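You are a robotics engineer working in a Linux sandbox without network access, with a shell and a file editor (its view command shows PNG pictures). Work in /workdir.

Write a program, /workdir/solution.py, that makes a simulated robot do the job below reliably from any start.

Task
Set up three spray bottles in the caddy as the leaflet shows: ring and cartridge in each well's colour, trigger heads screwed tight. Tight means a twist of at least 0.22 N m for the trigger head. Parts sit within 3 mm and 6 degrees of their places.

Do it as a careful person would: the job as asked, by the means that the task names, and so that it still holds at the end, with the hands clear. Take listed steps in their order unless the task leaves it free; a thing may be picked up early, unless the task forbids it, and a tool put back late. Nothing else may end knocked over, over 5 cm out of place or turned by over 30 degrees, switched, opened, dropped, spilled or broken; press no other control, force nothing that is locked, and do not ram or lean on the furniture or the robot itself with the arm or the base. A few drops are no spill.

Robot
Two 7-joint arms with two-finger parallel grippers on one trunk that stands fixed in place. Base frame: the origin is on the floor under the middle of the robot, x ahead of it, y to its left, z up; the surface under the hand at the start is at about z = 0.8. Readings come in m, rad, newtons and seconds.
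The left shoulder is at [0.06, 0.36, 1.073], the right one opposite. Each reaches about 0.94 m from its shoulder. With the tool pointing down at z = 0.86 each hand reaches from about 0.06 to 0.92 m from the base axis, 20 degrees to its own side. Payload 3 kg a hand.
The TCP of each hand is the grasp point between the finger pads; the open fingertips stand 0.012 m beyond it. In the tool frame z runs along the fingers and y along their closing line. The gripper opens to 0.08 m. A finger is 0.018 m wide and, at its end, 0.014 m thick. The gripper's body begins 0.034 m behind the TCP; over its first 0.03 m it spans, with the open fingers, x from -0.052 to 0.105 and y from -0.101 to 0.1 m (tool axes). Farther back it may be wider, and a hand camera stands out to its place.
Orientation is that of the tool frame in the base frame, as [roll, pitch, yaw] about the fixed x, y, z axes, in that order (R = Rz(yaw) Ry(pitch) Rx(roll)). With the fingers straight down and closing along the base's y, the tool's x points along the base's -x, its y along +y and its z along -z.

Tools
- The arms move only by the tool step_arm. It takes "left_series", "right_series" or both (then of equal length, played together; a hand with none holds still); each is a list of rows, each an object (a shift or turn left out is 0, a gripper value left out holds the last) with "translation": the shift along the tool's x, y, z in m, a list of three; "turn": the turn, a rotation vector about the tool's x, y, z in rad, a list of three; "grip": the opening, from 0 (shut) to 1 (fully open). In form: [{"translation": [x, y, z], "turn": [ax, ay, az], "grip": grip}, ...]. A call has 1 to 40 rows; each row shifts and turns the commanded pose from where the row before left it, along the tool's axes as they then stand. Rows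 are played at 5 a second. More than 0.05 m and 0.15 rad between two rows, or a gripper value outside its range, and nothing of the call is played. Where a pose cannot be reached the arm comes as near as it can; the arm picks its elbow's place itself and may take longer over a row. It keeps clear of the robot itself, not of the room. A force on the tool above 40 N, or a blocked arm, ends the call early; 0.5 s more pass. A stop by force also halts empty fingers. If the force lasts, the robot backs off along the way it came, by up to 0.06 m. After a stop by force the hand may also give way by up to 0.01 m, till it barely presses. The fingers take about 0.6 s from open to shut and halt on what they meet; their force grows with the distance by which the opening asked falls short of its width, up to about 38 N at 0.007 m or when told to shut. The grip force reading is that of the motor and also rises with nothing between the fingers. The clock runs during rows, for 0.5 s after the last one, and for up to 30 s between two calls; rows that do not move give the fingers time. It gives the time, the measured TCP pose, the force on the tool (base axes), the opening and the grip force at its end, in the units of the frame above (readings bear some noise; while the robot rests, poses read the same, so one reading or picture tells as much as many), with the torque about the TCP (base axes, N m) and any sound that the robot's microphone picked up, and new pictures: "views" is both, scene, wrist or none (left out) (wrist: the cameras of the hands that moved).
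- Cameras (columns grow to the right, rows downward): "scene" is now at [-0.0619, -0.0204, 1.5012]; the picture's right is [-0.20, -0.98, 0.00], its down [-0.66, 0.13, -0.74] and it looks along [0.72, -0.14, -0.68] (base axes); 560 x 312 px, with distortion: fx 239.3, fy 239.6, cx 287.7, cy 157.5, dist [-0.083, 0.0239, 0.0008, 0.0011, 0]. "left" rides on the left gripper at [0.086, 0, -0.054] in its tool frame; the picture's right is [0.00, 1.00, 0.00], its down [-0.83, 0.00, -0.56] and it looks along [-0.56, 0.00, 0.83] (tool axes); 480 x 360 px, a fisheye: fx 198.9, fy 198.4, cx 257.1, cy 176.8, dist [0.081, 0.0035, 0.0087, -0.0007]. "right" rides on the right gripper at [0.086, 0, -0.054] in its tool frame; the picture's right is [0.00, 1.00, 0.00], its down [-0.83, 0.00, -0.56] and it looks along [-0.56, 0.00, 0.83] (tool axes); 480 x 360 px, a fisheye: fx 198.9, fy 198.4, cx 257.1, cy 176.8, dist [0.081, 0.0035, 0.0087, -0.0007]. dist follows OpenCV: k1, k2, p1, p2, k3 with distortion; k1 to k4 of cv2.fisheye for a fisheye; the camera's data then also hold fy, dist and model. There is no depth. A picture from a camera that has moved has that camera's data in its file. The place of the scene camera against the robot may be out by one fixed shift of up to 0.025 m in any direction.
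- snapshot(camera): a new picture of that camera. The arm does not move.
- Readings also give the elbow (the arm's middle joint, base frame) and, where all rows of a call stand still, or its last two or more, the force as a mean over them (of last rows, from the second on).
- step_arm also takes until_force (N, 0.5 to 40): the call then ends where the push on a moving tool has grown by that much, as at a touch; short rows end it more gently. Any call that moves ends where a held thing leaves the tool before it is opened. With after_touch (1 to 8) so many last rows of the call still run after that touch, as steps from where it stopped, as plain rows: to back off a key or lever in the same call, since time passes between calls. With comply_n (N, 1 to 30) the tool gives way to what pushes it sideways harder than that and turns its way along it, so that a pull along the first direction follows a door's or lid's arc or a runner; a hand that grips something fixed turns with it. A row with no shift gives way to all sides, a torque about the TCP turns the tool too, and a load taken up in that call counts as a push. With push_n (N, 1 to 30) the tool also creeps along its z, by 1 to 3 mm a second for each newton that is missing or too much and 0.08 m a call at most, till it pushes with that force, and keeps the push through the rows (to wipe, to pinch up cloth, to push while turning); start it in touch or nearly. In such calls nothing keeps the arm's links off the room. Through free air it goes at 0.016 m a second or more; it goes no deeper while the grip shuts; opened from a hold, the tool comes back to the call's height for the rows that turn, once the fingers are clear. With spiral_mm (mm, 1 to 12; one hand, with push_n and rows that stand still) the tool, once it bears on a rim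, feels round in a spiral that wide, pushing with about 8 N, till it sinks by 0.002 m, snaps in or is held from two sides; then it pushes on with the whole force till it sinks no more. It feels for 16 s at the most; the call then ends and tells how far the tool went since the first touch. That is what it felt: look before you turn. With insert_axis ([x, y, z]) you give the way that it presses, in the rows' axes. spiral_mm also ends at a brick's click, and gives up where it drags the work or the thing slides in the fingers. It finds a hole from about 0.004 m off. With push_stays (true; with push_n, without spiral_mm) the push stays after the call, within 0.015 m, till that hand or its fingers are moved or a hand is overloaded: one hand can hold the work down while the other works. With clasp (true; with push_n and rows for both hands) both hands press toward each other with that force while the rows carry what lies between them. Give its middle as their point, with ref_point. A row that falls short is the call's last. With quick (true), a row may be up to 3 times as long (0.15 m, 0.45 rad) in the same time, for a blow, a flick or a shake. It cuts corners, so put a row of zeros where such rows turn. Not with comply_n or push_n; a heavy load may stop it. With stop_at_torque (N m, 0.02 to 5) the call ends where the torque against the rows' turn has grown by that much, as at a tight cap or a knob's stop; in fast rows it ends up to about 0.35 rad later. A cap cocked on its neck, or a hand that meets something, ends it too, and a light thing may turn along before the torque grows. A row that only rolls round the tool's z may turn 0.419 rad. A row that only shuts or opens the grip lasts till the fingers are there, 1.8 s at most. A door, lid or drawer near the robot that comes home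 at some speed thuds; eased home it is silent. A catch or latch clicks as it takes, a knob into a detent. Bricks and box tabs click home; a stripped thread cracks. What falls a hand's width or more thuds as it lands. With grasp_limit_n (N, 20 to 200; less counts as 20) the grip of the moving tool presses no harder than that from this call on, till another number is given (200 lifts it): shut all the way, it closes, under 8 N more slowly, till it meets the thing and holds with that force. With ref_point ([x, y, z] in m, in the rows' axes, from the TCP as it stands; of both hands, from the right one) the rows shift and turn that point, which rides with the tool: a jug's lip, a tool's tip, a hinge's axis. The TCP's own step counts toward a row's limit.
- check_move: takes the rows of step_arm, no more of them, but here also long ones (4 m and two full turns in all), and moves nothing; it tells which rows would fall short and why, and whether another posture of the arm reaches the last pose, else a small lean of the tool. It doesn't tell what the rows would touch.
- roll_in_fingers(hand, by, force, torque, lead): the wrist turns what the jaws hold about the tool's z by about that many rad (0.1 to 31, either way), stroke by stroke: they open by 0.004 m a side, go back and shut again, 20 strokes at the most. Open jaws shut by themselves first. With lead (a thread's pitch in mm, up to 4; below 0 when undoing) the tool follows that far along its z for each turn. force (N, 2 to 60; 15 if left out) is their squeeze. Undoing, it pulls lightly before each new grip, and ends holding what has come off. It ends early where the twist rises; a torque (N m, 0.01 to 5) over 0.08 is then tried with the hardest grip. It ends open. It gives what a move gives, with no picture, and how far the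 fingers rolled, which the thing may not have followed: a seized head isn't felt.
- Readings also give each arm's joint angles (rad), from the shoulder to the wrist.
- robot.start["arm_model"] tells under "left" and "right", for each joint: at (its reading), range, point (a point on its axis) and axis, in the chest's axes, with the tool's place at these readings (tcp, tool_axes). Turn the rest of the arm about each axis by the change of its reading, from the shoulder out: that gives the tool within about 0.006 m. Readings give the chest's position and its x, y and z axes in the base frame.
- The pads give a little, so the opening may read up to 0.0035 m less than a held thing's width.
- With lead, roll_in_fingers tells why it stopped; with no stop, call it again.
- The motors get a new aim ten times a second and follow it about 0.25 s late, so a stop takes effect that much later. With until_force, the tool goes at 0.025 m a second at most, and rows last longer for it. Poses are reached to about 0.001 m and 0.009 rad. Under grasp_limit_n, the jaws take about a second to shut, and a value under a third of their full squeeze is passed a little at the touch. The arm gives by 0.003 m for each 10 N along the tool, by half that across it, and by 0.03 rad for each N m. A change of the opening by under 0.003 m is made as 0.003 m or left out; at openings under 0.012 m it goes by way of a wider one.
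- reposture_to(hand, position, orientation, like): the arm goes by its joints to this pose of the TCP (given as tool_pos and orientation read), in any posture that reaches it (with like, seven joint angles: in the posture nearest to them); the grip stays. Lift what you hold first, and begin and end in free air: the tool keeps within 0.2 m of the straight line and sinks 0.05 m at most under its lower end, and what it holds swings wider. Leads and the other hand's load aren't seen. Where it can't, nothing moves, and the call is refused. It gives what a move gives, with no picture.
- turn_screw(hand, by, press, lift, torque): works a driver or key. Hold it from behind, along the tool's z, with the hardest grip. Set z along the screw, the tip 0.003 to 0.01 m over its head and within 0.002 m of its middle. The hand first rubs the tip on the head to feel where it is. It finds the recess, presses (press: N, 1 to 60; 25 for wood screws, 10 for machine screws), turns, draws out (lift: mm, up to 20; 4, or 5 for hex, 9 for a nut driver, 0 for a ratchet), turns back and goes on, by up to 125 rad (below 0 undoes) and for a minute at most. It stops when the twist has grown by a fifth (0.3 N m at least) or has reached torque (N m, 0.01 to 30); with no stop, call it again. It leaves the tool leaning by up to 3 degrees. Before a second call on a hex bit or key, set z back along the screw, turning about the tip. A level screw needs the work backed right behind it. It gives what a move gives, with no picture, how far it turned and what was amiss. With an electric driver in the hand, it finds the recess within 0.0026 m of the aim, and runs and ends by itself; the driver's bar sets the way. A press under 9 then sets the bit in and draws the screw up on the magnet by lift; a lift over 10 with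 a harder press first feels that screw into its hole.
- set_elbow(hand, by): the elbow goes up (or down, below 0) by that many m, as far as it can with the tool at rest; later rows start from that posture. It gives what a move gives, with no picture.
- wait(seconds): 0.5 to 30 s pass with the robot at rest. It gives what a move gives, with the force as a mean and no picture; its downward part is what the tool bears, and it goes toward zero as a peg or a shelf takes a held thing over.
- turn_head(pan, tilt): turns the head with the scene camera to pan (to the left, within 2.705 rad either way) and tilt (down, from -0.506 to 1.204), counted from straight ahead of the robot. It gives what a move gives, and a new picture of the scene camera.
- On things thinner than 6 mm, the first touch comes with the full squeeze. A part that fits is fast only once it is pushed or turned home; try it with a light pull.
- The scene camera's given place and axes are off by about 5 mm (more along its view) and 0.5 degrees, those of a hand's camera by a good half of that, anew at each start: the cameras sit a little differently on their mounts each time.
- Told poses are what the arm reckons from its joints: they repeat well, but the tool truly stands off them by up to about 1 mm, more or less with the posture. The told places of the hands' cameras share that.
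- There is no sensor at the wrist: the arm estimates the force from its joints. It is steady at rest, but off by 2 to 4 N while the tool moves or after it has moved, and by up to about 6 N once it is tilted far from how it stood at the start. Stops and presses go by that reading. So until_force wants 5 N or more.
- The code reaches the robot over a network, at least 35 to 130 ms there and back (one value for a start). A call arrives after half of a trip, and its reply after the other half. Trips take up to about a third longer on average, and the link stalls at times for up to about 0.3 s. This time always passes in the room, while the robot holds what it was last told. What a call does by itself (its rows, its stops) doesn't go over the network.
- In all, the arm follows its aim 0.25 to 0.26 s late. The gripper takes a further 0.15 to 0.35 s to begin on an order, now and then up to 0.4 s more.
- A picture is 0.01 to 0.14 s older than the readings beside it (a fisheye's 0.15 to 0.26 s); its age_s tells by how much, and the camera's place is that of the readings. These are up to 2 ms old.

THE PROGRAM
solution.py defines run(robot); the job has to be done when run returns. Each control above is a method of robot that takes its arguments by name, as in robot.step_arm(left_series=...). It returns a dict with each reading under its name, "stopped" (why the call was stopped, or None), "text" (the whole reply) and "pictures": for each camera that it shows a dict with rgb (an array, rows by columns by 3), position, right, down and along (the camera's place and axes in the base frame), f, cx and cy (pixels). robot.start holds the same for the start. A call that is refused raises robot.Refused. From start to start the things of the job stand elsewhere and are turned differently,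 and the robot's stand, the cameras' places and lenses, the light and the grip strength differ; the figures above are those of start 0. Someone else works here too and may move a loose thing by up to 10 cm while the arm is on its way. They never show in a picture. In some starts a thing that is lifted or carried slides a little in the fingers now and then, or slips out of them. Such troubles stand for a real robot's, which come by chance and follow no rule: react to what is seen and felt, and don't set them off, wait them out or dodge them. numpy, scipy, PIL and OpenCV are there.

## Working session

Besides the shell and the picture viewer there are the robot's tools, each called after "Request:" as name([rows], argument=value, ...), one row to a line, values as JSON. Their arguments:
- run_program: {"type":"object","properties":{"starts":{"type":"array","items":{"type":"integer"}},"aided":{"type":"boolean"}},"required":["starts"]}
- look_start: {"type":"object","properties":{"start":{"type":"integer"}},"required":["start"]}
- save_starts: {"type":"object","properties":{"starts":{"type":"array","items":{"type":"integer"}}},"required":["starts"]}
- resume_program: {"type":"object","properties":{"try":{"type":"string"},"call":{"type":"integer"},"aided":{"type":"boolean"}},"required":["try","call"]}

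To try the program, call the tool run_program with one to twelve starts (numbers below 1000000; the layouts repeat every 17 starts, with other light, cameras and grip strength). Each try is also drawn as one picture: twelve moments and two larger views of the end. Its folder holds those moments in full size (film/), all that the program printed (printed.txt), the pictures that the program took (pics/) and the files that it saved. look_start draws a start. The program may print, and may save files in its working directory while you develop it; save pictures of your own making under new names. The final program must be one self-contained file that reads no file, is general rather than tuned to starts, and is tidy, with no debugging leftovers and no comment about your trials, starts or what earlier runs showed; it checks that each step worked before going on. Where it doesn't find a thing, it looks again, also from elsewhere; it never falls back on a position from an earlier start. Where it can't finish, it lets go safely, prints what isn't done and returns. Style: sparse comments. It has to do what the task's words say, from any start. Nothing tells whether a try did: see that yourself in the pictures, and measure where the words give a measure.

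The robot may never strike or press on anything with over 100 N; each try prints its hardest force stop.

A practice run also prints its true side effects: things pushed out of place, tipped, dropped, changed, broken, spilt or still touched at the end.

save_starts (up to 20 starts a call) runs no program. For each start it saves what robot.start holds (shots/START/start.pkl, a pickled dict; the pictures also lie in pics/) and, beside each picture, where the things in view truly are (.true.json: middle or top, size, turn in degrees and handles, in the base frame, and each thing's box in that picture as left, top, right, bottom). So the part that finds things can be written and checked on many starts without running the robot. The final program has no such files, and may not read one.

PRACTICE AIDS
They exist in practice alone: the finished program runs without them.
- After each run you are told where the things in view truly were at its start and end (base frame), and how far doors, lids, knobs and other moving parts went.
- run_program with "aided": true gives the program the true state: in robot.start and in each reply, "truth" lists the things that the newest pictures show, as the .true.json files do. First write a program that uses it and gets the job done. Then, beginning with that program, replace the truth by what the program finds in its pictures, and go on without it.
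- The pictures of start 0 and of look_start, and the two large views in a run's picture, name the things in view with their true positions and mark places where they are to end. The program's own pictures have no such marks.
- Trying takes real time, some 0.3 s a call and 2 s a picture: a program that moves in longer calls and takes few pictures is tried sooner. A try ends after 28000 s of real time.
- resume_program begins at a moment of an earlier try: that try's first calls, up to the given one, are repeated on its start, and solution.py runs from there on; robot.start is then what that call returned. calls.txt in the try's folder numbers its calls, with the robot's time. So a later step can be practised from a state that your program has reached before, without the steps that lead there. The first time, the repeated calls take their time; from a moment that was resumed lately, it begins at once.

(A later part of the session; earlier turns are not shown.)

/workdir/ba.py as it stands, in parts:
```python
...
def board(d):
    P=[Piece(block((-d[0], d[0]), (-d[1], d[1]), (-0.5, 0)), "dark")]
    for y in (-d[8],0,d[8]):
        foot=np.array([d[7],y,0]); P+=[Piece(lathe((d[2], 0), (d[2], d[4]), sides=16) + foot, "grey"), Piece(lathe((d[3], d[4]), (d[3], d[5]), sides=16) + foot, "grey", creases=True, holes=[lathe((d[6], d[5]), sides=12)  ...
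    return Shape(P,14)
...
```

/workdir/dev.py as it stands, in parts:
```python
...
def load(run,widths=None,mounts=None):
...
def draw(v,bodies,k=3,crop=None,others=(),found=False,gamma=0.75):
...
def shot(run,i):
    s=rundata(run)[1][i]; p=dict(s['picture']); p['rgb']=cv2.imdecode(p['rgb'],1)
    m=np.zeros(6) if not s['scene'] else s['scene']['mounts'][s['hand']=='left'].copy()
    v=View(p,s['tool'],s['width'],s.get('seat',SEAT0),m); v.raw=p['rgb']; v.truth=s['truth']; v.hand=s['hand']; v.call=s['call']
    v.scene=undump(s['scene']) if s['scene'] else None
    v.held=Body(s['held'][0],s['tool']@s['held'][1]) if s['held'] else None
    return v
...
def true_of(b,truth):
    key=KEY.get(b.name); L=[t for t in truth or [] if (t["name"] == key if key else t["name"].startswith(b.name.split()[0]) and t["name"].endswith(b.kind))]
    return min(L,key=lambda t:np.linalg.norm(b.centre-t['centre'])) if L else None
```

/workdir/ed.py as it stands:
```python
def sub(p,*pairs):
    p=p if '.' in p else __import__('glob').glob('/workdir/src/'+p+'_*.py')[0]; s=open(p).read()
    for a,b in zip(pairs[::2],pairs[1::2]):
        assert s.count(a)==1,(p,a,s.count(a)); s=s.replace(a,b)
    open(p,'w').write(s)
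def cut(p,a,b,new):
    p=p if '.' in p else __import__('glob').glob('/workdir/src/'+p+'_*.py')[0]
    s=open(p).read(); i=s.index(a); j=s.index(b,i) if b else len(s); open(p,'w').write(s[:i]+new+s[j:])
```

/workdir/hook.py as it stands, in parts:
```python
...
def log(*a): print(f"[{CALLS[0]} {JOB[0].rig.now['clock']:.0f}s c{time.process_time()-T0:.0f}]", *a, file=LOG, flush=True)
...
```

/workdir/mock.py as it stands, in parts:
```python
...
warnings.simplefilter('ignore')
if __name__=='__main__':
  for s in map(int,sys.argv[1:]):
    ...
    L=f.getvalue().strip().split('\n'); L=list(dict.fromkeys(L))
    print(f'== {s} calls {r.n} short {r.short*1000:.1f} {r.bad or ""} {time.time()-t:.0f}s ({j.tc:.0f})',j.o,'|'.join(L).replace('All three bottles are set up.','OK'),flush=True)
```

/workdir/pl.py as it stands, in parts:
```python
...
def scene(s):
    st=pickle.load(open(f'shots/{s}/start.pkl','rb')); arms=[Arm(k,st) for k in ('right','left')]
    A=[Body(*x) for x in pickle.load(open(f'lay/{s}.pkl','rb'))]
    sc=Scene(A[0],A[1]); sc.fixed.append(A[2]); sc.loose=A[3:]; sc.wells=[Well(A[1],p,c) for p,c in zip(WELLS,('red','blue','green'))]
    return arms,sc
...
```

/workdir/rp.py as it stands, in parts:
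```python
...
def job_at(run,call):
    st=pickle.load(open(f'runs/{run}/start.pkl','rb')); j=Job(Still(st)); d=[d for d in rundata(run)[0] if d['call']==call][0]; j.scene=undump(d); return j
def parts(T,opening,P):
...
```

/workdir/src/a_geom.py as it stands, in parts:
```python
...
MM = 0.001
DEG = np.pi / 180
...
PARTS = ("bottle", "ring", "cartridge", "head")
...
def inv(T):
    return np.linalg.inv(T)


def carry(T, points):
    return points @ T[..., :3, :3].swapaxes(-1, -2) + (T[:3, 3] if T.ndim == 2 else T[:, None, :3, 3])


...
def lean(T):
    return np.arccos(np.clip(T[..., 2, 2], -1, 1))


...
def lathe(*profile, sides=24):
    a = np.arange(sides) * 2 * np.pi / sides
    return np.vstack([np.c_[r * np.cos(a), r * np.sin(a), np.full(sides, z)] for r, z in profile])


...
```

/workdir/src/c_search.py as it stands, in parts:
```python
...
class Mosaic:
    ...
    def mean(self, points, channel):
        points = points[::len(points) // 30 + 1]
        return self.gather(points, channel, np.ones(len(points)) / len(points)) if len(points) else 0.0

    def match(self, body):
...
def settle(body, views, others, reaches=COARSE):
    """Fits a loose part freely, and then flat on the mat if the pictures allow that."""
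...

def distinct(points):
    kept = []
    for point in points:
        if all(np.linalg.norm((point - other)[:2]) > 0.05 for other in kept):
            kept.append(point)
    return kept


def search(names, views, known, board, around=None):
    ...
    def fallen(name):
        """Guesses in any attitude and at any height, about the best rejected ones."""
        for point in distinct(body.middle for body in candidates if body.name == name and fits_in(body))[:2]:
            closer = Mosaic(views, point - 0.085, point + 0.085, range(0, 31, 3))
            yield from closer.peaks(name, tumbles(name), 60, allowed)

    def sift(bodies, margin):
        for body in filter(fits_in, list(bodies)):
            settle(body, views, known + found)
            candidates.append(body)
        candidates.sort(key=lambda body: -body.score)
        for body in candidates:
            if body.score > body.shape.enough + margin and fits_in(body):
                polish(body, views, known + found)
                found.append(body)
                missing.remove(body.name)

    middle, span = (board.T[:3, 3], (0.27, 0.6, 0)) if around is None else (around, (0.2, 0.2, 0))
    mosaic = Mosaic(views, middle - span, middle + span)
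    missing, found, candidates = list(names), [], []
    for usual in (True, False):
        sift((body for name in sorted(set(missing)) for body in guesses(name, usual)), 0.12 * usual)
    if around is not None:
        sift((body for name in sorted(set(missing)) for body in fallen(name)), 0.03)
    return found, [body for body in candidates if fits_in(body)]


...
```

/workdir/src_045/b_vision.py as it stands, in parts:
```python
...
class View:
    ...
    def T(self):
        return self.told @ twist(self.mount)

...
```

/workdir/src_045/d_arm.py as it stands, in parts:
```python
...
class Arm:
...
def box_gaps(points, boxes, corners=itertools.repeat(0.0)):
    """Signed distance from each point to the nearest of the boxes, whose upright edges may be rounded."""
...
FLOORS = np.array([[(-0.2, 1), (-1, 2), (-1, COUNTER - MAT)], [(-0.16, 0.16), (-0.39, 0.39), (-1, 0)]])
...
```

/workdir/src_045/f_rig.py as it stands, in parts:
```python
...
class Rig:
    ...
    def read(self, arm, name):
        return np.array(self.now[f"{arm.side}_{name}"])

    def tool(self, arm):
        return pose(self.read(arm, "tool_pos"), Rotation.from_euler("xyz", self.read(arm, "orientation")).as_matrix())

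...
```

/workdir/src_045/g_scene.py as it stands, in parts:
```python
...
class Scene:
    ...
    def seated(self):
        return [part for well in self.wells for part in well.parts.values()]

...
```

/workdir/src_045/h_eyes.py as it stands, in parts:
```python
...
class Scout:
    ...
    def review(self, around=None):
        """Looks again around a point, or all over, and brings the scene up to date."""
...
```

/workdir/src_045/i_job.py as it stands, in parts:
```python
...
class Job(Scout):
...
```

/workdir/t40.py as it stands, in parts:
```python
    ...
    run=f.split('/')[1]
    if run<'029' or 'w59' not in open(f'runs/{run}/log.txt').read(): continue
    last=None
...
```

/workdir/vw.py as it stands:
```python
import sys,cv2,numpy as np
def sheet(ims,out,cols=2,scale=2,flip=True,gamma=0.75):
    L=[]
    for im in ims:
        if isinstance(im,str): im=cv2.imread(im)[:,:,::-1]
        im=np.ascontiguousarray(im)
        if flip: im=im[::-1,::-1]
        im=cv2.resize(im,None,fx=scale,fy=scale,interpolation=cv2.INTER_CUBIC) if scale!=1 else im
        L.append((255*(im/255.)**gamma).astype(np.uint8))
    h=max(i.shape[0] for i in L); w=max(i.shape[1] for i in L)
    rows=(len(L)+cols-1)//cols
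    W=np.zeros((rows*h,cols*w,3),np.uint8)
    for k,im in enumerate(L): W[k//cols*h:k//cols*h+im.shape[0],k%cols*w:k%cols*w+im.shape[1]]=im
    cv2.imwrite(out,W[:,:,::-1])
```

Request:
run_program(starts=[202,203,204,205], aided=true)

```text
start 202: the program ran to its end; ended at 837 s after 406 calls; force stops 0; side effects: none; picture: runs/047_start202/film.png
truly, at the start (base frame, m): square bottle middle [0.53, -0.153, 0.87], turned -37.0 degrees; red code ring middle [0.736, -0.572, 0.818], turned -179.0 degrees; red refill cartridge middle [0.559, -0.299, 0.836], turned 137.0 degrees; square bottle middle [0.706, 0.098, 0.87], turned 44.0 degrees; blue code ring middle [0.81, -0.533, 0.818], turned 117.0 degrees; blue refill cartridge middle [0.717, -0.324, 0.836], turned 172.0 degrees; square bottle middle [0.545, 0.091, 0.87], turned -142.0 degrees; green code ring middle [0.698, -0.479, 0.818], turned -90.0 degrees; green refill cartridge middle [0.657, -0.536, 0.836], turned -113.0 degrees; trigger head middle [0.736, -0.385, 0.836], turned -110.0 degrees; trigger head middle [0.817, -0.253, 0.833], turned 34.0 degrees; trigger head middle [0.819, -0.353, 0.836], turned -97.0 degrees; bottle caddy middle [0.635, -0.23, 0.833], turned -90.0 degrees; bottle caddy board middle [0.67, -0.23, 0.863], turned -90.0 degrees; bottle caddy leaflet middle [0.652, 0.416, 0.933], turned -87.0 degrees; measuring jug middle [0.975, 0.15, 0.872], turned 110.0 degrees
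truly, at the end (base frame, m): square bottle middle [0.636, -0.329, 0.874], turned 0.0 degrees; red code ring middle [0.736, -0.572, 0.818], turned -179.0 degrees; red refill cartridge middle [0.559, -0.299, 0.836], turned 137.0 degrees; square bottle middle [0.636, -0.105, 0.88], turned 0.0 degrees; blue code ring middle [0.81, -0.533, 0.818], turned 117.0 degrees; blue refill cartridge middle [0.714, -0.36, 0.824], turned 168.0 degrees; square bottle middle [0.702, -0.304, 0.848], turned 128.0 degrees; green code ring middle [0.698, -0.479, 0.818], turned -90.0 degrees; green refill cartridge middle [0.657, -0.536, 0.836], turned -113.0 degrees; trigger head middle [0.736, -0.386, 0.836], turned -113.0 degrees; trigger head middle [0.603, -0.386, 0.836], turned -73.0 degrees; trigger head middle [0.82, -0.353, 0.836], turned -97.0 degrees
truly, parts that move: blue trigger turns from 0 (shut) to 30 (open) degrees: -0 at the start, -0 to -0 on the way, -0 at the end; kitchen cleaner trigger turns from 0 (shut) to 20 (open) degrees: -0 at the start, -0 to -0 on the way, -0 at the end; left double base unit door turns from 0 (shut) to 108 (open) degrees: 0 at the start, 0 to 0 on the way, 0 at the end; top drawer slides from 0 (shut) to 475 (open) mm: 0 at the start, 0 to 0 on the way, 0 at the end; blue nozzle turns from 0 (shut) to 90 (open) degrees: 0 at the start, 0 to 0 on the way, 0 at the end
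Trying again: the head is not where it was put.
Trying again: dropped on purpose.
Trying again: dropped on purpose.
Trying again: dropped on purpose.
Trying again: the bottle does not go into its place.
Trying again: the bottle does not go into its place.
Trying again: the bottle does not go into its place.
Trying again: the bottle is not where it was put.
Trying again: the bottle is no longer where it was.
Trying again: the hand met something on its way to the bottle.
Trying again: the right arm did not get there (stopped (right hand): the held thing left the tool; the commanded pose is now the measured one).
Not done: bottle of the red well, bottle of the blue well, ring of the red well, ring of the blue well, ring of the green well, cartridge of the red well, cartridge of the blue well, cartridge of the green well, head of the red well, head of the blue well, head of the green well.

start 203: the program ran to its end; ended at 783 s after 329 calls; force stops 0; side effects: caddy bottle2 on the floor; picture: runs/047_start203/film.png
truly, at the start (base frame, m): square bottle middle [0.495, 0.008, 0.87], turned 96.0 degrees; red code ring middle [0.451, -0.38, 0.815], turned -73.0 degrees; red refill cartridge middle [0.66, -0.091, 0.836], turned -175.0 degrees; square bottle middle [0.714, 0.146, 0.87], turned 108.0 degrees; blue code ring middle [0.753, -0.506, 0.818], turned 120.0 degrees; blue refill cartridge middle [0.465, -0.273, 0.836], turned 122.0 degrees; square bottle middle [0.491, 0.176, 0.87], turned 7.0 degrees; green code ring middle [0.734, -0.413, 0.818], turned 163.0 degrees; green refill cartridge middle [0.482, -0.216, 0.836], turned -149.0 degrees; trigger head middle [0.683, -0.216, 0.836], turned -110.0 degrees; trigger head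 middle [0.591, 0.125, 0.836], turned -28.0 degrees; trigger head middle [0.62, -0.371, 0.836], turned 166.0 degrees; bottle caddy middle [0.585, -0.13, 0.833], turned -90.0 degrees; bottle caddy board middle [0.62, -0.13, 0.863], turned -90.0 degrees; bottle caddy leaflet middle [0.604, 0.539, 0.933], turned -93.0 degrees
truly, at the end (base frame, m): square bottle middle [0.585, -0.23, 0.874], turned 90.0 degrees; red code ring middle [0.451, -0.38, 0.815], turned -73.0 degrees; red refill cartridge middle [0.66, -0.091, 0.836], turned -175.0 degrees; square bottle middle [0.585, -0.03, 0.874], turned 91.0 degrees; blue code ring middle [0.753, -0.506, 0.818], turned 120.0 degrees; blue refill cartridge middle [0.465, -0.273, 0.836], turned 122.0 degrees; square bottle middle [0.391, 0.381, 0.025], turned 136.0 degrees; green code ring middle [0.734, -0.413, 0.818], turned 163.0 degrees; green refill cartridge middle [0.482, -0.216, 0.836], turned -149.0 degrees; trigger head middle [0.683, -0.216, 0.836], turned -110.0 degrees; trigger head middle [0.593, 0.13, 0.836], turned -35.0 degrees; trigger head middle [0.62, -0.371, 0.836], turned 166.0 degrees
truly, parts that move: blue trigger turns from 0 (shut) to 30 (open) degrees: -0 at the start, -0 to -0 on the way, -0 at the end; left double base unit door turns from 0 (shut) to 108 (open) degrees: 0 at the start, 0 to 0 on the way, 0 at the end; top drawer slides from 0 (shut) to 475 (open) mm: 0 at the start, 0 to 0 on the way, 0 at the end; soap dispenser pump slides from 0 (shut) to 13 (open) mm: -0 at the start, -0 to -0 on the way, -0 at the end; kitchen cleaner trigger turns from 0 (shut) to 20 (open) degrees: -0 at the start, -0 to -0 on the way, -0 at the end; blue nozzle turns from 0 (shut) to 90 (open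) degrees: 0 at the start, 0 to 0 on the way, 0 at the end
Trying again: dropped on purpose.
Trying again: the bottle is no longer where it was.
Trying again: a bottle is missing.
LOST bottle
Trying again: a bottle is missing.
Not done: bottle of the blue well, ring of the red well, ring of the blue well, ring of the green well, cartridge of the red well, cartridge of the blue well, cartridge of the green well, head of the red well, head of the blue well, head of the green well.

start 204: the program ran to its end; ended at 1093 s after 448 calls; force stops 0; side effects: caddy bottle0 on the floor; caddy pod2 on the floor; picture: runs/047_start204/film.png
truly, at the start (base frame, m): square bottle middle [0.708, 0.218, 0.87], turned 151.0 degrees; red code ring middle [0.638, -0.525, 0.816], turned -102.0 degrees; red refill cartridge middle [0.762, -0.319, 0.836], turned 104.0 degrees; square bottle middle [0.782, 0.032, 0.87], turned -8.0 degrees; blue code ring middle [0.846, -0.381, 0.818], turned -4.0 degrees; blue refill cartridge middle [0.782, -0.368, 0.836], turned 179.0 degrees; square bottle middle [0.828, 0.172, 0.87], turned -155.0 degrees; green code ring middle [0.748, -0.507, 0.818], turned 48.0 degrees; green refill cartridge middle [0.564, -0.09, 0.836], turned 172.0 degrees; trigger head middle [0.872, 0.093, 0.836], turned -99.0 degrees; trigger head middle [0.583, -0.27, 0.836], turned 68.0 degrees; trigger head middle [0.819, -0.186, 0.836], turned 145.0 degrees; bottle caddy middle [0.685, -0.13, 0.833], turned -90.0 degrees; bottle caddy leaflet middle [0.709, 0.513, 0.933], turned -77.0 degrees; bottle caddy board middle [0.72, -0.13, 0.863], turned -90.0 degrees; sponge middle [0.99, -0.21, 0.816]
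truly, at the end (base frame, m): square bottle middle [0.4, 0.841, 0.025], turned 179.0 degrees; red code ring middle [0.648, -0.54, 0.813], turned -58.0 degrees; red refill cartridge middle [0.762, -0.319, 0.836], turned 104.0 degrees; square bottle middle [0.686, -0.229, 0.874], turned -91.0 degrees; blue code ring middle [0.846, -0.381, 0.818], turned -4.0 degrees; blue refill cartridge middle [0.782, -0.368, 0.836], turned 179.0 degrees; square bottle middle [0.684, -0.03, 0.874], turned 180.0 degrees; green code ring middle [0.748, -0.507, 0.818], turned 48.0 degrees; green refill cartridge middle [0.626, 0.146, 0.012], turned 160.0 degrees; trigger head middle [0.872, 0.093, 0.836], turned -99.0 degrees; trigger head middle [0.644, -0.531, 0.827], turned -105.0 degrees; trigger head middle [0.568, -0.291, 0.836], turned 114.0 degrees
truly, parts that move: blue trigger turns from 0 (shut) to 30 (open) degrees: -0 at the start, -0 to -0 on the way, -0 at the end; right double base unit door turns from 0 (shut) to 108 (open) degrees: 0 at the start, 0 to 0 on the way, 0 at the end; top drawer slides from 0 (shut) to 475 (open) mm: 0 at the start, 0 to 0 on the way, 0 at the end; kitchen cleaner trigger turns from 0 (shut) to 20 (open) degrees: -0 at the start, -0 to -0 on the way, -0 at the end; blue nozzle turns from 0 (shut) to 90 (open) degrees: 0 at the start, 0 to 0 on the way, 0 at the end
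Trying again: dropped on purpose.
Trying again: dropped on purpose.
Trying again: dropped on purpose.
Trying again: a bottle is missing.
Trying again: there is no clear way for the right arm.
Trying again: a bottle is missing.
LOST bottle
Trying again: a bottle is missing.
Not done: bottle of the blue well, ring of the red well, ring of the blue well, ring of the green well, cartridge of the red well, cartridge of the blue well, cartridge of the green well, head of the red well, head of the blue well, head of the green well.

start 205: the program ran to its end; ended at 2499 s after 1076 calls; force stops 0; side effects: none; picture: runs/047_start205/film.png
truly, at the start (base frame, m): square bottle middle [0.661, 0.183, 0.865], turned 97.0 degrees; red code ring middle [0.778, -0.568, 0.818], turned -105.0 degrees; red refill cartridge middle [0.814, -0.384, 0.836], turned -102.0 degrees; square bottle middle [0.561, 0.135, 0.87], turned -84.0 degrees; blue code ring middle [0.505, -0.597, 0.817], turned 84.0 degrees; blue refill cartridge middle [0.565, -0.595, 0.836], turned 144.0 degrees; square bottle middle [0.535, -0.111, 0.87], turned 155.0 degrees; green code ring middle [0.751, -0.437, 0.818], turned -136.0 degrees; green refill cartridge middle [0.539, -0.44, 0.836], turned 57.0 degrees; trigger head middle [0.708, 0.032, 0.836], turned 84.0 degrees; trigger head middle [0.762, -0.263, 0.836], turned -127.0 degrees; trigger head middle [0.518, -0.339, 0.836], turned 39.0 degrees; bottle caddy middle [0.635, -0.23, 0.833], turned -90.0 degrees; bottle caddy board middle [0.67, -0.23, 0.863], turned -90.0 degrees; bottle caddy leaflet middle [0.698, 0.424, 0.933], turned -90.0 degrees
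truly, at the end (base frame, m): square bottle middle [0.635, -0.129, 0.874], turned -90.0 degrees; red code ring middle [0.635, -0.129, 0.908], turned -39.0 degrees; red refill cartridge middle [0.635, -0.129, 0.911], turned 43.0 degrees; square bottle middle [0.635, -0.23, 0.874], turned -95.0 degrees; blue code ring middle [0.634, -0.23, 0.908], turned 85.0 degrees; square bottle middle [0.635, -0.33, 0.874], turned 0.0 degrees; green code ring middle [0.635, -0.33, 0.908], turned 26.0 degrees; green refill cartridge middle [0.635, -0.329, 0.911], turned 18.0 degrees; trigger head middle [0.622, -0.229, 0.904], turned -91.0 degrees; trigger head middle [0.717, -0.066, 0.889], turned 150.0 degrees; trigger head middle [0.677, -0.142, 0.892], turned -167.0 degrees
truly, parts that move: blue trigger turns from 0 (shut) to 30 (open) degrees: -0 at the start, -0 to -0 on the way, -0 at the end; left double base unit door turns from 0 (shut) to 108 (open) degrees: 0 at the start, 0 to 0 on the way, 0 at the end; kitchen cleaner trigger turns from 0 (shut) to 20 (open) degrees: -0 at the start, -0 to -0 on the way, -0 at the end; soap dispenser pump slides from 0 (shut) to 13 (open) mm: -0 at the start, -0 to -0 on the way, -0 at the end; top drawer slides from 0 (shut) to 475 (open) mm: 0 at the start, 0 to 0 on the way, 0 at the end; second drawer slides from 0 (shut) to 475 (open) mm: 0 at the start, 0 to 0 on the way, 0 at the end; right double base unit door turns from 0 (shut) to 108 (open) degrees: 0 at the start, 0 to 0 on the way, 0 at the end; blue nozzle turns from 0 (shut) to 90 (open) degrees: 0 at the start, 0 to 0 on the way, 0 at the end
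Trying again: dropped on purpose.
Trying again: dropped on purpose.
Trying again: dropped on purpose.
Trying again: dropped on purpose.
Trying again: dropped on purpose.
Trying again: dropped on purpose.
Trying again: dropped on purpose.
Trying again: dropped on purpose.
Trying again: no head is in reach.
Trying again: no head is in reach.
Trying again: no head is in reach.
LOST head
Trying again: no head is in reach.
Not done: head of the red well, head of the green well.
```

```bash
cd /workdir; for s in 202 203 204 205; do echo == $s; grep "DROP\|REVIEW\|LOST\|TROUBLE\|BUG\|rough True" runs/047_start$s/log.txt | grep -v "on purpose" | sed 's/square //g; s/trigger //g; s/refill //g; s/code //g; s/ c[0-9]*\]/]/; s/  */ /g' | cut -c1-200; done
```

```text
== 202
[43 62s] PLAN head [147 -23 22] -> mat [-134 -107 39] right cost 16 rough True w4 o15 z20 tilt 8/10
[64 139s] TROUBLE the head is not where it was put
[77 157s] REVIEW #15-18 local missing [] | unknown: | new:
[104 214s] DROP bottle [-48 135 127] tilt 1
[121 243s] REVIEW #23-26 local missing [] | unknown: spray head [351 202 133] t0 | new: bottle [ 36 328 58] t0 bottle [-25 53 65] t90
[131 274s] DROP bottle [ 56 266 174] tilt 0
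[149 307s] REVIEW #28-31 local missing [] | unknown: spray head [351 202 133] t0 blue-topped spray bottle [351 200 99] t0 | new: bottle [-25 53 65] t90 bottle [ 59 247 58] t0
[159 327s] DROP bottle [-20 17 167] tilt 0
[176 355s] REVIEW #33-36 local missing [] | unknown: bottle [-19 68 65] t88 spray head [351 202 133] t0 | new: bottle [-155 38 25] t91 bottle [164 119 93] t90
[203 411s] TROUBLE the bottle does not go into its place
[226 439s] TROUBLE the bottle does not go into its place
[249 466s] TROUBLE the bottle does not go into its place
[267 500s] TROUBLE the bottle is not where it was put
[281 523s] REVIEW #57-60 local missing [] | unknown: bottle [-34 125 68] t61 spray head [351 202 133] t0 | new:
[285 531s] TROUBLE the bottle is no longer where it was
[301 558s] REVIEW #62-65 local missing ['bottle'] | unknown: bottle [-34 125 68] t61 spray head [351 202 133] t0 blue-topped spray bottle [351 200 99] t0 | new:
[365 706s] REVIEW #66-82 all missing ['bottle'] | unknown: bottle [-34 125 68] t61 spray head [351 202 133] t0 blue-topped spray bottle [351 200 99] t0 | new: bottle [46 50 25] t90
[365 706s] PLAN bottle [46 50 25] -> mat [-106 290 25] right cost 20 rough True w49 o61 z15 tilt 11/5
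[378 754s] TROUBLE the hand met something on its way to the bottle
[391 773s] REVIEW #85-88 local missing [] | unknown: spray head [351 202 133] t0 | new: bottle [46 50 25] t90 bottle [-34 125 69] t62
[391 773s] PLAN bottle [46 50 25] -> mat [-110 -330 0] right cost 24 rough True w28 o50 z110 tilt 22/65
[404 833s] TROUBLE the right arm did not get there (stopped (right hand): the held thing left the tool; the commanded pose is now the measured one)
== 203
[88 183s] DROP bottle [-63 173 256] tilt 1
[104 207s] REVIEW #18-21 local missing [] | unknown: bottle [-229 511 -787] t90 spray head [351 202 133] t0 | new: bottle [164 -60 100] t111
[104 207s] PLAN bottle [164 -60 100] -> mat [ 30 -330 0] right cost 3 rough True w28 o43 z111 tilt 59/63
[111 235s] TROUBLE the bottle is no longer where it was
[124 255s] REVIEW #23-26 local missing ['bottle'] | unknown: bottle [-229 512 -787] t90 | new:
[227 508s] REVIEW #27-52 all missing ['bottle'] | unknown: bottle [-229 512 -787] t90 spray head [351 203 133] t0 blue-topped spray bottle [351 200 99] t0 | new:
[227 508s] TROUBLE a bottle is missing
[327 755s] REVIEW #53-78 all missing ['bottle'] | unknown: bottle [-229 512 -787] t90 spray head [351 203 133] t0 blue-topped spray bottle [351 200 99] t0 | new:
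[327 755s] TROUBLE a bottle is missing
[327 755s] LOST bottle a bottle is missing
== 204
[46 69s] PLAN head [ 99 -55 25] -> mat [ 11 -286 39] right cost 28 rough True w59 o68 z123 tilt 12/16
[59 128s] DROP head [ -17 -258 193] tilt 99
[76 157s] REVIEW #13-16 local missing [] | unknown: | new: head [152 222 25] t102 head [-151 -161 24] t99 head [-151 -138 15] t91
[76 157s] PLAN head [-151 -138 15] -> mat [ 5 -348 39] right cost 49 rough True w4 o15 z30 tilt 60/40
[87 208s] DROP head [-112 -329 179] tilt 76
[104 237s] REVIEW #18-21 local missing [] | unknown: | new: head [153 222 25] t102 head [-151 -161 24] t101 head [ -75 -401 15] t94
[135 313s] DROP bottle [-134 51 307] tilt 1
[151 336s] REVIEW #26-29 local missing ['green cartridge'] | unknown: bottle [-319 971 -787] t90 green cartridge [ -93 276 -800] t87 | new: bottle [ 63 162 57] t0 bottle [ 41 -29 137] t90
[231 540s] REVIEW #30-50 all missing ['bottle', 'green cartridge'] | unknown: bottle [-320 971 -787] t90 green cartridge [ -94 276 -800] t87 spray head [351 202 133] t0 blue-topped spray bottle [351 1
[250 594s] TROUBLE a bottle is missing
[295 677s] REVIEW #54-65 all missing ['green cartridge'] | unknown: bottle [-320 971 -787] t90 green cartridge [ -94 276 -800] t87 spray head [351 202 133] t0 blue-topped spray bottle [351 199 99] t0 
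[295 677s] TROUBLE there is no clear way for the right arm
[300 708s] REVIEW #66-66 local missing ['green cartridge'] | unknown: bottle [-320 971 -787] t90 green cartridge [ -94 276 -800] t87 | new:
[349 806s] REVIEW #67-79 all missing ['bottle', 'green cartridge'] | unknown: bottle [-320 971 -787] t90 green cartridge [ -94 276 -800] t87 spray head [351 202 133] t0 blue-topped spray bottle [351 1
[349 806s] TROUBLE a bottle is missing
[446 1064s] REVIEW #80-104 all missing ['bottle', 'green cartridge'] | unknown: bottle [-320 971 -787] t90 green cartridge [ -94 276 -800] t87 spray head [351 202 133] t0 blue-topped spray bottle [351
[446 1064s] TROUBLE a bottle is missing
[446 1064s] LOST bottle a bottle is missing
== 205
[43 61s] PLAN head [ 92 -33 25] -> mat [ -32 -183 39] right cost 22 rough True w4 o25 z9 tilt 14/21
[72 152s] DROP bottle [-60 -14 127] tilt 0
[89 180s] REVIEW #15-18 local missing ['bottle'] | unknown: bottle [-56 -25 98] t0 | new: bottle [-109 365 58] t0 bottle [ -9 413 54] t19
[166 360s] REVIEW #19-39 all missing [] | unknown: spray head [351 202 133] t0 blue-topped spray bottle [351 200 99] t0 | new: bottle [-109 365 58] t0 bottle [ -9 413 54] t19 bottle [-56 -25 98] t0
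[175 398s] DROP bottle [-41 -71 143] tilt 0
[192 425s] REVIEW #41-44 local missing [] | unknown: | new: bottle [-109 365 58] t0 bottle [ -9 413 54] t19 bottle [ -33 -135 66] t89
[261 574s] DROP green ring [ 23 -144 184] tilt 0
[278 602s] REVIEW #55-58 local missing [] | unknown: | new: green ring [ 28 -132 6] t0
[287 623s] DROP red ring [ 111 -338 138] tilt 0
[304 649s] REVIEW #60-63 local missing [] | unknown: | new: red ring [ 110 -338 8] t2
[333 702s] DROP blue ring [-157 -367 126] tilt 32
[349 726s] REVIEW #68-71 local missing [] | unknown: | new: blue ring [-165 -367 4] t30
[374 771s] PLAN green ring [ 28 -133 6] -> mat [ 50 -210 0] right cost 6 rough True w7 o23 z18 tilt 4/4
[502 992s] DROP head [ 27 4 228] tilt 0
[518 1016s] REVIEW #96-99 local missing [] | unknown: spray head [351 202 133] t0 | new: head [ 37 262 25] t102 head [-152 -109 25] t102 head [ 45 152 77] t177
[573 1138s] DROP head [ 58 -34 224] tilt 0
[589 1163s] REVIEW #108-111 local missing ['head'] | unknown: head [ 7 82 80] t155 spray head [351 202 133] t0 | new: head [ 37 262 25] t102 head [ 45 152 77] t177
[639 1281s] REVIEW #112-125 all missing ['head'] | unknown: head [ 7 82 80] t155 spray head [351 202 133] t0 blue-topped spray bottle [351 200 99] t0 | new: head [ 36 262 26] t102 head [ 43 159 77] t1
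[650 1335s] DROP head [ 30 265 85] tilt 103
[669 1366s] REVIEW #127-130 local missing ['head'] | unknown: head [ 7 82 80] t155 spray head [351 202 133] t0 blue-topped spray bottle [351 200 99] t0 | new: head [ 43 158 77] t177 head [ 48 251 25] 
[714 1479s] REVIEW #131-143 all missing ['head'] | unknown: head [ 7 82 80] t155 spray head [351 202 133] t0 | new: head [ 43 159 77] t177 head [ 48 252 25] t101
[779 1638s] TROUBLE no head is in reach
[877 1895s] REVIEW #152-177 all missing ['head'] | unknown: head [ 7 88 80] t158 spray head [351 202 133] t0 blue-topped spray bottle [351 200 99] t0 | new: head [ 47 163 77] t177
[877 1895s] TROUBLE no head is in reach
[973 2173s] REVIEW #178-203 all missing ['head'] | unknown: head [ 7 87 80] t158 spray head [351 201 133] t0 blue-topped spray bottle [351 199 99] t0 | new: head [ 47 163 77] t177
[973 2173s] TROUBLE no head is in reach
[1074 2464s] REVIEW #204-229 all missing ['head'] | unknown: head [ 7 88 80] t158 spray head [351 202 133] t0 blue-topped spray bottle [351 200 99] t0 | new: head [ 47 163 77] t177
[1074 2464s] TROUBLE no head is in reach
[1074 2464s] LOST head no head is in reach
```

```bash
cd /workdir && python - <<'E'
import glob,re,os
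n=0; seen=set()
for f in sorted(glob.glob('runs/0[2-4]*/log.txt')):
    if '047_' in f: continue
    L=open(f).read().split('\n'); s=f.split('start')[1].split('/')[0]
    if any('END' in l for l in L) and L[0].startswith('[') and int(re.match(r'\[(\d+)',L[0])[1])<70: seen.add(s)
    plan=None; 
    for i,l in enumerate(L):
        if 'PLAN' in l: plan=l; pi=i
        if ('left the tool' in l and 'stop:' in l) or 'slipped' in l or 'lost its part' in l:
            m=re.match(r'\[(\d+) (\d+)s',l); p=re.match(r'\[(\d+) (\d+)s c\d+\] PLAN (.*)',plan)
            tr=[x for x in L[pi:i] if ' track ' in x]; t=re.match(r'\[(\d+) (\d+)s',tr[-1]) if tr else p
            print(f[5:17],re.sub(' +',' ',p[3]).replace('cost ','c').replace('rough ','')[:78],'| +%d calls %ds'%(int(m[1])-int(t[1]),int(m[2])-int(t[2])),l.split(']')[1].strip()[:22],'thud' if any('thud' in x for x in L[i:i+2]) else '')
print(len(seen))
E
```

```text
022_start10/ head [ 101 -217 26] -> post [ 115 -120 4] right c6 False w36 o45 z105 tilt 27/ | +2 calls 2s stop: step_arm stopped thud
022_start10/ head [ 101 -217 26] -> post [ 115 -120 4] right c6 False w36 o45 z105 tilt 27/ | +5 calls 7s TROUBLE the head slipp 
022_start10/ head [ 101 -217 26] -> post [ 115 -120 4] right c6 False w36 o45 z105 tilt 27/ | +10 calls 18s TROUBLE the head slipp 
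022_start8/l bottle [102 230 58] -> well [-35 1 4] left c1 False w49 o66 z84 tilt 0/0 | +15 calls 22s stop: reposture_to sto thud
023_start16/ blue cartridge [-155 -143 24] -> well [-35 0 89] right c2 False w28 o42 z48 ti | +5 calls 11s stop: reposture_to sto thud
023_start5/l head [ -10 -294 24] -> post [ 115 -120 4] right c5 False w36 o45 z103 tilt 21/ | +4 calls 9s stop: reposture_to sto thud
023_start6/l blue ring [ 74 -27 6] -> well [-34 1 91] right c7 False w44 o58 z16 tilt 15/15 | +5 calls 9s stop: reposture_to sto thud
026_start0/l head [ 102 -116 81] -> well [-34 -1 18] right c14 False w21 o44 z149 tilt 13/1 | +3 calls 5s stop: step_arm stopped 
026_start0/l head [ 105 -109 81] -> well [-35 100 18] right c14 False w21 o44 z149 tilt 13/ | +4 calls 11s stop: reposture_to sto 
026_start4/l head [155 -4 25] -> mat [ 125 -345 39] right c33 True w59 o71 z125 tilt 14/11 | +3 calls 9s TROUBLE the right hand 
026_start4/l head [155 -4 25] -> mat [ 125 -345 39] right c33 True w59 o71 z125 tilt 14/11 | +7 calls 12s stop: reposture_to sto 
026_start4/l head [155 -4 25] -> mat [ 125 -345 39] right c33 True w59 o71 z125 tilt 14/11 | +14 calls 28s TROUBLE the head slipp 
029_start17/ bottle [-11 348 58] -> well [-35 2 4] left c3 False w49 o66 z82 tilt 0/0 | +5 calls 12s stop: reposture_to sto thud
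029_start21/ head [156 5 24] -> mat [ 125 -308 39] right c58 True w59 o80 z132 tilt 12/13 | +2 calls 6s stop: step_arm stopped 
029_start21/ head [153 20 25] -> mat [ 145 -308 39] right c79 True w59 o80 z130 tilt 12/11 | +3 calls 16s TROUBLE the right hand 
029_start21/ head [153 20 25] -> mat [ 145 -308 39] right c79 True w59 o80 z130 tilt 12/11 | +4 calls 16s stop: step_arm stopped 
029_start21/ head [153 20 25] -> mat [ 145 -308 39] right c79 True w59 o80 z130 tilt 12/11 | +11 calls 32s TROUBLE the head slipp 
032_start12/ green ring [ -22 -322 6] -> well [ -35 -102 91] right c3 False w44 o58 z14 til | +5 calls 11s stop: reposture_to sto thud
032_start12/ green ring [ -22 -322 6] -> well [ -35 -102 91] right c3 False w44 o58 z14 til | +11 calls 23s TROUBLE the green ring 
032_start12/ blue cartridge [ 128 -225 24] -> well [-36 0 89] right c2 False w28 o42 z48 ti | +5 calls 10s stop: reposture_to sto thud
032_start23/ head [ 22 -214 24] -> post [ 115 -120 4] right c4 False w36 o45 z103 tilt 16/8 | +4 calls 9s stop: reposture_to sto 
032_start23/ head [38 77 25] -> mat [ 183 -205 39] right c14 True w59 o67 z123 tilt 16/18 | +10 calls 21s stop: step_arm stopped 
032_start34/ red cartridge [ 42 -189 25] -> well [-35 100 89] right c2 False w28 o42 z48 ti | +5 calls 11s stop: reposture_to sto thud
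032_start34/ red cartridge [ 34 -113 25] -> well [-35 100 89] right c7 False w28 o42 z48 ti | +3 calls 5s stop: step_arm stopped 
032_start34/ red cartridge [ 34 -113 25] -> well [-35 100 89] right c7 False w28 o42 z48 ti | +3 calls 8s TROUBLE the right hand 
032_start38/ head [156 5 24] -> mat [ 125 -308 39] right c74 True w59 o75 z130 tilt 12/12 | +3 calls 13s TROUBLE the right hand 
037_start103 head [ 38 263 25] -> post [115 120 4] left c14 False w36 o45 z103 tilt 17/85 | +8 calls 26s TROUBLE the left hand  
037_start104 head [152 -35 26] -> mat [-134 -127 39] right c15 True w4 o18 z10 tilt 7/7 | +4 calls 11s stop: reposture_to sto 
037_start104 head [177 3 1] -> mat [-127 -123 39] right c29 True w59 o67 z124 tilt 7/19 | +3 calls 8s stop: step_arm stopped 
037_start104 head [177 3 1] -> mat [-127 -123 39] right c29 True w59 o67 z124 tilt 7/19 | +3 calls 10s TROUBLE the right hand 
037_start104 head [177 3 1] -> mat [-127 -123 39] right c29 True w59 o67 z124 tilt 7/19 | +9 calls 22s TROUBLE the head slipp 
037_start104 head [ 120 -259 24] -> post [ 115 -120 4] right c4 False w36 o45 z103 tilt 16/ | +5 calls 10s stop: reposture_to sto thud
037_start116 head [155 -96 12] -> post [ 115 -120 4] right c14 False w36 o45 z103 tilt 14/8 | +8 calls 26s TROUBLE the right hand 
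037_start123 head [140 34 25] -> mat [ 22 -205 39] right c54 True w4 o21 z65 tilt 12/21 | +3 calls 14s TROUBLE the right hand 
037_start123 head [140 34 25] -> mat [ 22 -205 39] right c54 True w4 o21 z65 tilt 12/21 | +4 calls 14s stop: reposture_to sto 
040_start123 head [157 5 22] -> mat [ 65 -288 39] right c53 True w12 o20 z147 tilt 12/15 | +3 calls 15s TROUBLE the right hand 
040_start123 head [157 5 22] -> mat [ 65 -288 39] right c53 True w12 o20 z147 tilt 12/15 | +5 calls 22s stop: reposture_to sto 
041_start123 head [157 5 22] -> mat [-114 -147 39] right c39 True w12 o19 z146 tilt 9/13 | +3 calls 19s TROUBLE the right hand 
042_start140 head [157 5 23] -> mat [-111 -274 39] right c37 True w12 o21 z147 tilt 11/15 | +3 calls 10s TROUBLE the right hand 
042_start140 head [156 5 24] -> mat [ 125 -308 39] right c70 True w59 o80 z131 tilt 12/12 | +3 calls 17s TROUBLE the right hand 
042_start140 head [-71 271 24] -> post [ 115 -120 4] right c17 False w36 o45 z103 tilt 16/8 | +8 calls 19s TROUBLE the right hand 
042_start140 head [ 46 -294 24] -> post [ 114 -121 4] right c4 False w36 o45 z103 tilt 16/8 | +8 calls 20s TROUBLE the right hand 
042_start141 head [-108 105 25] -> post [ 115 -120 4] right c8 False w36 o45 z103 tilt 24/8 | +8 calls 20s TROUBLE the right hand 
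042_start142 head [39 77 25] -> mat [ 171 -246 39] right c13 True w59 o70 z124 tilt 16/17 | +3 calls 6s stop: step_arm stopped 
042_start142 head [39 77 25] -> mat [ 171 -246 39] right c13 True w59 o70 z124 tilt 16/17 | +3 calls 8s TROUBLE the right hand 
042_start142 head [39 77 25] -> mat [ 171 -246 39] right c13 True w59 o70 z124 tilt 16/17 | +10 calls 22s TROUBLE the head slipp 
042_start151 head [ 102 -116 81] -> well [-34 1 18] right c1 False w21 o44 z149 tilt 0/0 | +3 calls 6s stop: step_arm stopped 
042_start151 head [ 102 -116 81] -> well [-34 1 18] right c1 False w21 o44 z149 tilt 0/0 | +7 calls 16s TROUBLE the head slipp 
044_start157 head [157 5 23] -> mat [-114 -147 39] right c38 True w12 o18 z146 tilt 11/15 | +3 calls 11s TROUBLE the right hand 
044_start157 bottle [ -4 232 58] -> well [-35 0 4] right c1 False w49 o66 z82 tilt 0/0 | +3 calls 5s stop: step_arm stopped 
044_start157 bottle [ -4 232 58] -> well [-35 0 4] right c1 False w49 o66 z82 tilt 0/0 | +3 calls 8s TROUBLE the right hand 
044_start162 head [ -7 -278 24] -> post [ 115 -120 4] right c4 False w36 o45 z103 tilt 16/8 | +7 calls 15s stop: step_arm stopped 
044_start167 head [ 102 -115 82] -> well [-35 100 18] right c3 False w21 o44 z149 tilt 0/0 | +5 calls 13s stop: reposture_to sto thud
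044_start171 head [ 103 -115 81] -> well [-37 102 18] right c3 False w21 o44 z149 tilt 0/0 | +3 calls 5s stop: step_arm stopped 
044_start171 head [ 103 -115 81] -> well [-37 102 18] right c3 False w21 o44 z149 tilt 0/0 | +4 calls 9s TROUBLE the head slipp 
044_start173 head [ 103 -115 81] -> well [-33 101 18] right c3 False w21 o44 z149 tilt 0/0 | +3 calls 5s stop: step_arm stopped 
044_start173 head [ 103 -115 81] -> well [-33 101 18] right c3 False w21 o44 z149 tilt 0/0 | +4 calls 9s TROUBLE the head slipp 
044_start174 head [157 5 23] -> mat [-113 -147 39] right c37 True w12 o21 z145 tilt 11/14 | +3 calls 14s TROUBLE the right hand 
53
```

```bash
cd /workdir && cat > e49.py <<'E'
from ed import *
sub('c','def distinct(points):','''def supported(body, board, others):
    """Whether the body could rest as it lies: with its middle over what it touches."""
    skin = body.skin
    near = cKDTree(np.vstack([other.skin for other in others])).query(skin)[0] < 7 * MM
    offsets = skin[near | (box_gaps(carry(inv(board.T), skin), FLOORS) < 5 * MM)] - body.middle
    return (offsets @ lathe((1, 0)).T).max(0, initial=-1).min() > -6 * MM


def distinct(points):''','''    def sift(bodies, margin):
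''','''    def sift(bodies, margin, plausible=lambda body: True):
''','''            settle(body, views, known + found)
            candidates.append(body)
''','''            settle(body, views, known + found)
            candidates.extend(filter(plausible, [body]))
''','''in fallen(name)), 0.03)''','''in fallen(name)), 0.03,
             lambda body: supported(body, board, known + found))''')
E
python e49.py && cat > t47.py <<'E'
from dev import *
import re
def reviews(run):
    return [(int(m[1]),int(m[2])) for m in re.finditer(r'REVIEW #(\d+)-(\d+) local',open(f'runs/{run}/log.txt').read())]
def redo(run,a,b):
    V=[shot(run,i) for i in range(a,b+1)]; j=Job.__new__(Job); j.scene=sc=V[0].scene; j.grip=None; j.clear=set(); j.views_around=lambda p:V
    st=pickle.load(open(f'runs/{run}/start.pkl','rb')); j.arms=[Arm(k,st) for k in ('right','left')]
    j.V=V; j.truth={(t['name'],*np.round(t['centre'],2)):t for v in V for t in v.truth or [] if t['name'].split()[-1] in PARTS and 'spray' not in t['name']}.values()
    j.before=list(sc.loose); j.review(np.mean([v.tool[:3,3] for v in V],0)); return j
rel=lambda j,p:np.round((np.array(p)-j.scene.board.T[:3,3])*1000).astype(int)
def report(j):
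    sc=j.scene; o=''
    for b in sc.loose:
        if b not in j.before:
            t=true_of(b,list(j.truth)); e=np.linalg.norm(b.centre-t['centre'])*1000 if t else 999
            o+=f" {'OK' if e<6 else 'BAD'} {b.name}{rel(j,b.centre)}t{lean(b.T)/DEG:.0f} s{b.score:.2f} e{e:.0f};"
    for t in j.truth:
        if min(np.linalg.norm(b.centre-t['centre']) for b in sc.loose+sc.seated())>.008 and t['centre'][2]>.7: o+=f" MISS {t['name'].split()[-1]}{rel(j,t['centre'])}t{t['tilt']};"
    return re.sub(' +',' ',o)
if __name__=='__main__':
    for run in sys.argv[1:]:
        run,*only=run.split(':')
        for a,b in reviews(run):
            if only and str(a) not in only: continue
            t=time.time(); j=redo(run,a,b); print(run[-3:],a,f'{time.time()-t:.0f}s',report(j),flush=True)
E
export OMP_NUM_THREADS=1; (python t47.py 047_start202 047_start203 > o1.txt 2>&1 &) ; python t47.py 047_start204 047_start205; sleep 5; cat o1.txt
```

```text
204 13 5s  OK head[-151 -161 24]t99 s0.83 e1; OK head[-151 -138 15]t91 s0.82 e1;
204 18 6s  OK head[ -75 -401 15]t94 s0.84 e2; OK red ring[ -71 -410 1]t18 s0.70 e1;
204 26 18s 
204 66 9s  BAD bottle[ 82 -417 13]t90 s0.49 e343;
205 15 16s  MISS bottle[-56 -25 98]t0;
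205 41 18s  MISS bottle[ -32 -135 65]t88;
205 55 3s  OK green ring[ 28 -132 6]t0 s0.68 e1;
205 60 3s  OK red ring[ 110 -338 8]t1 s0.75 e2;
205 68 3s  OK blue ring[-165 -367 4]t30 s0.76 e1;
205 96 9s  OK head[ 45 152 77]t177 s0.64 e1;
205 108 41s  MISS head[ 7 82 80]t155;
205 127 38s  OK head[ 48 251 25]t102 s0.80 e1; MISS head[ 7 82 80]t155;
202 15 6s  OK head[ -67 -156 24]t102 s0.81 e0;
202 23 11s  OK bottle[-25 53 65]t90 s0.64 e1;
202 28 1s  OK bottle[ 59 247 58]t0 s0.75 e1;
202 33 18s  OK bottle[-155 38 25]t91 s0.64 e1; MISS bottle[-19 68 65]t88;
202 57 3s  OK bottle[46 50 25]t90 s0.69 e1; MISS bottle[-34 125 68]t61;
202 62 20s  MISS bottle[-34 125 68]t61;
202 85 17s  OK bottle[-34 125 69]t62 s0.64 e1;
203 18 15s 
203 23 20s 
```

```bash
cd /workdir && cat > t48.py <<'E'
from dev import *
rows=[]
for run,a,p in (('047_start205',108,(7,82,80)),('047_start205',15,(-56,-25,98)),('047_start202',62,(-34,125,68))):
    V=[shot(run,i) for i in range(a,a+4)]; pt=V[0].scene.board.T[:3,3]+np.array(p)*MM
    rows.append(np.hstack([draw(v,[],2,(pt,70)) for v in V]))
cv2.imwrite('v/a.png',np.vstack(rows)[...,::-1])
E
python t48.py
```

```text
(no output)
```

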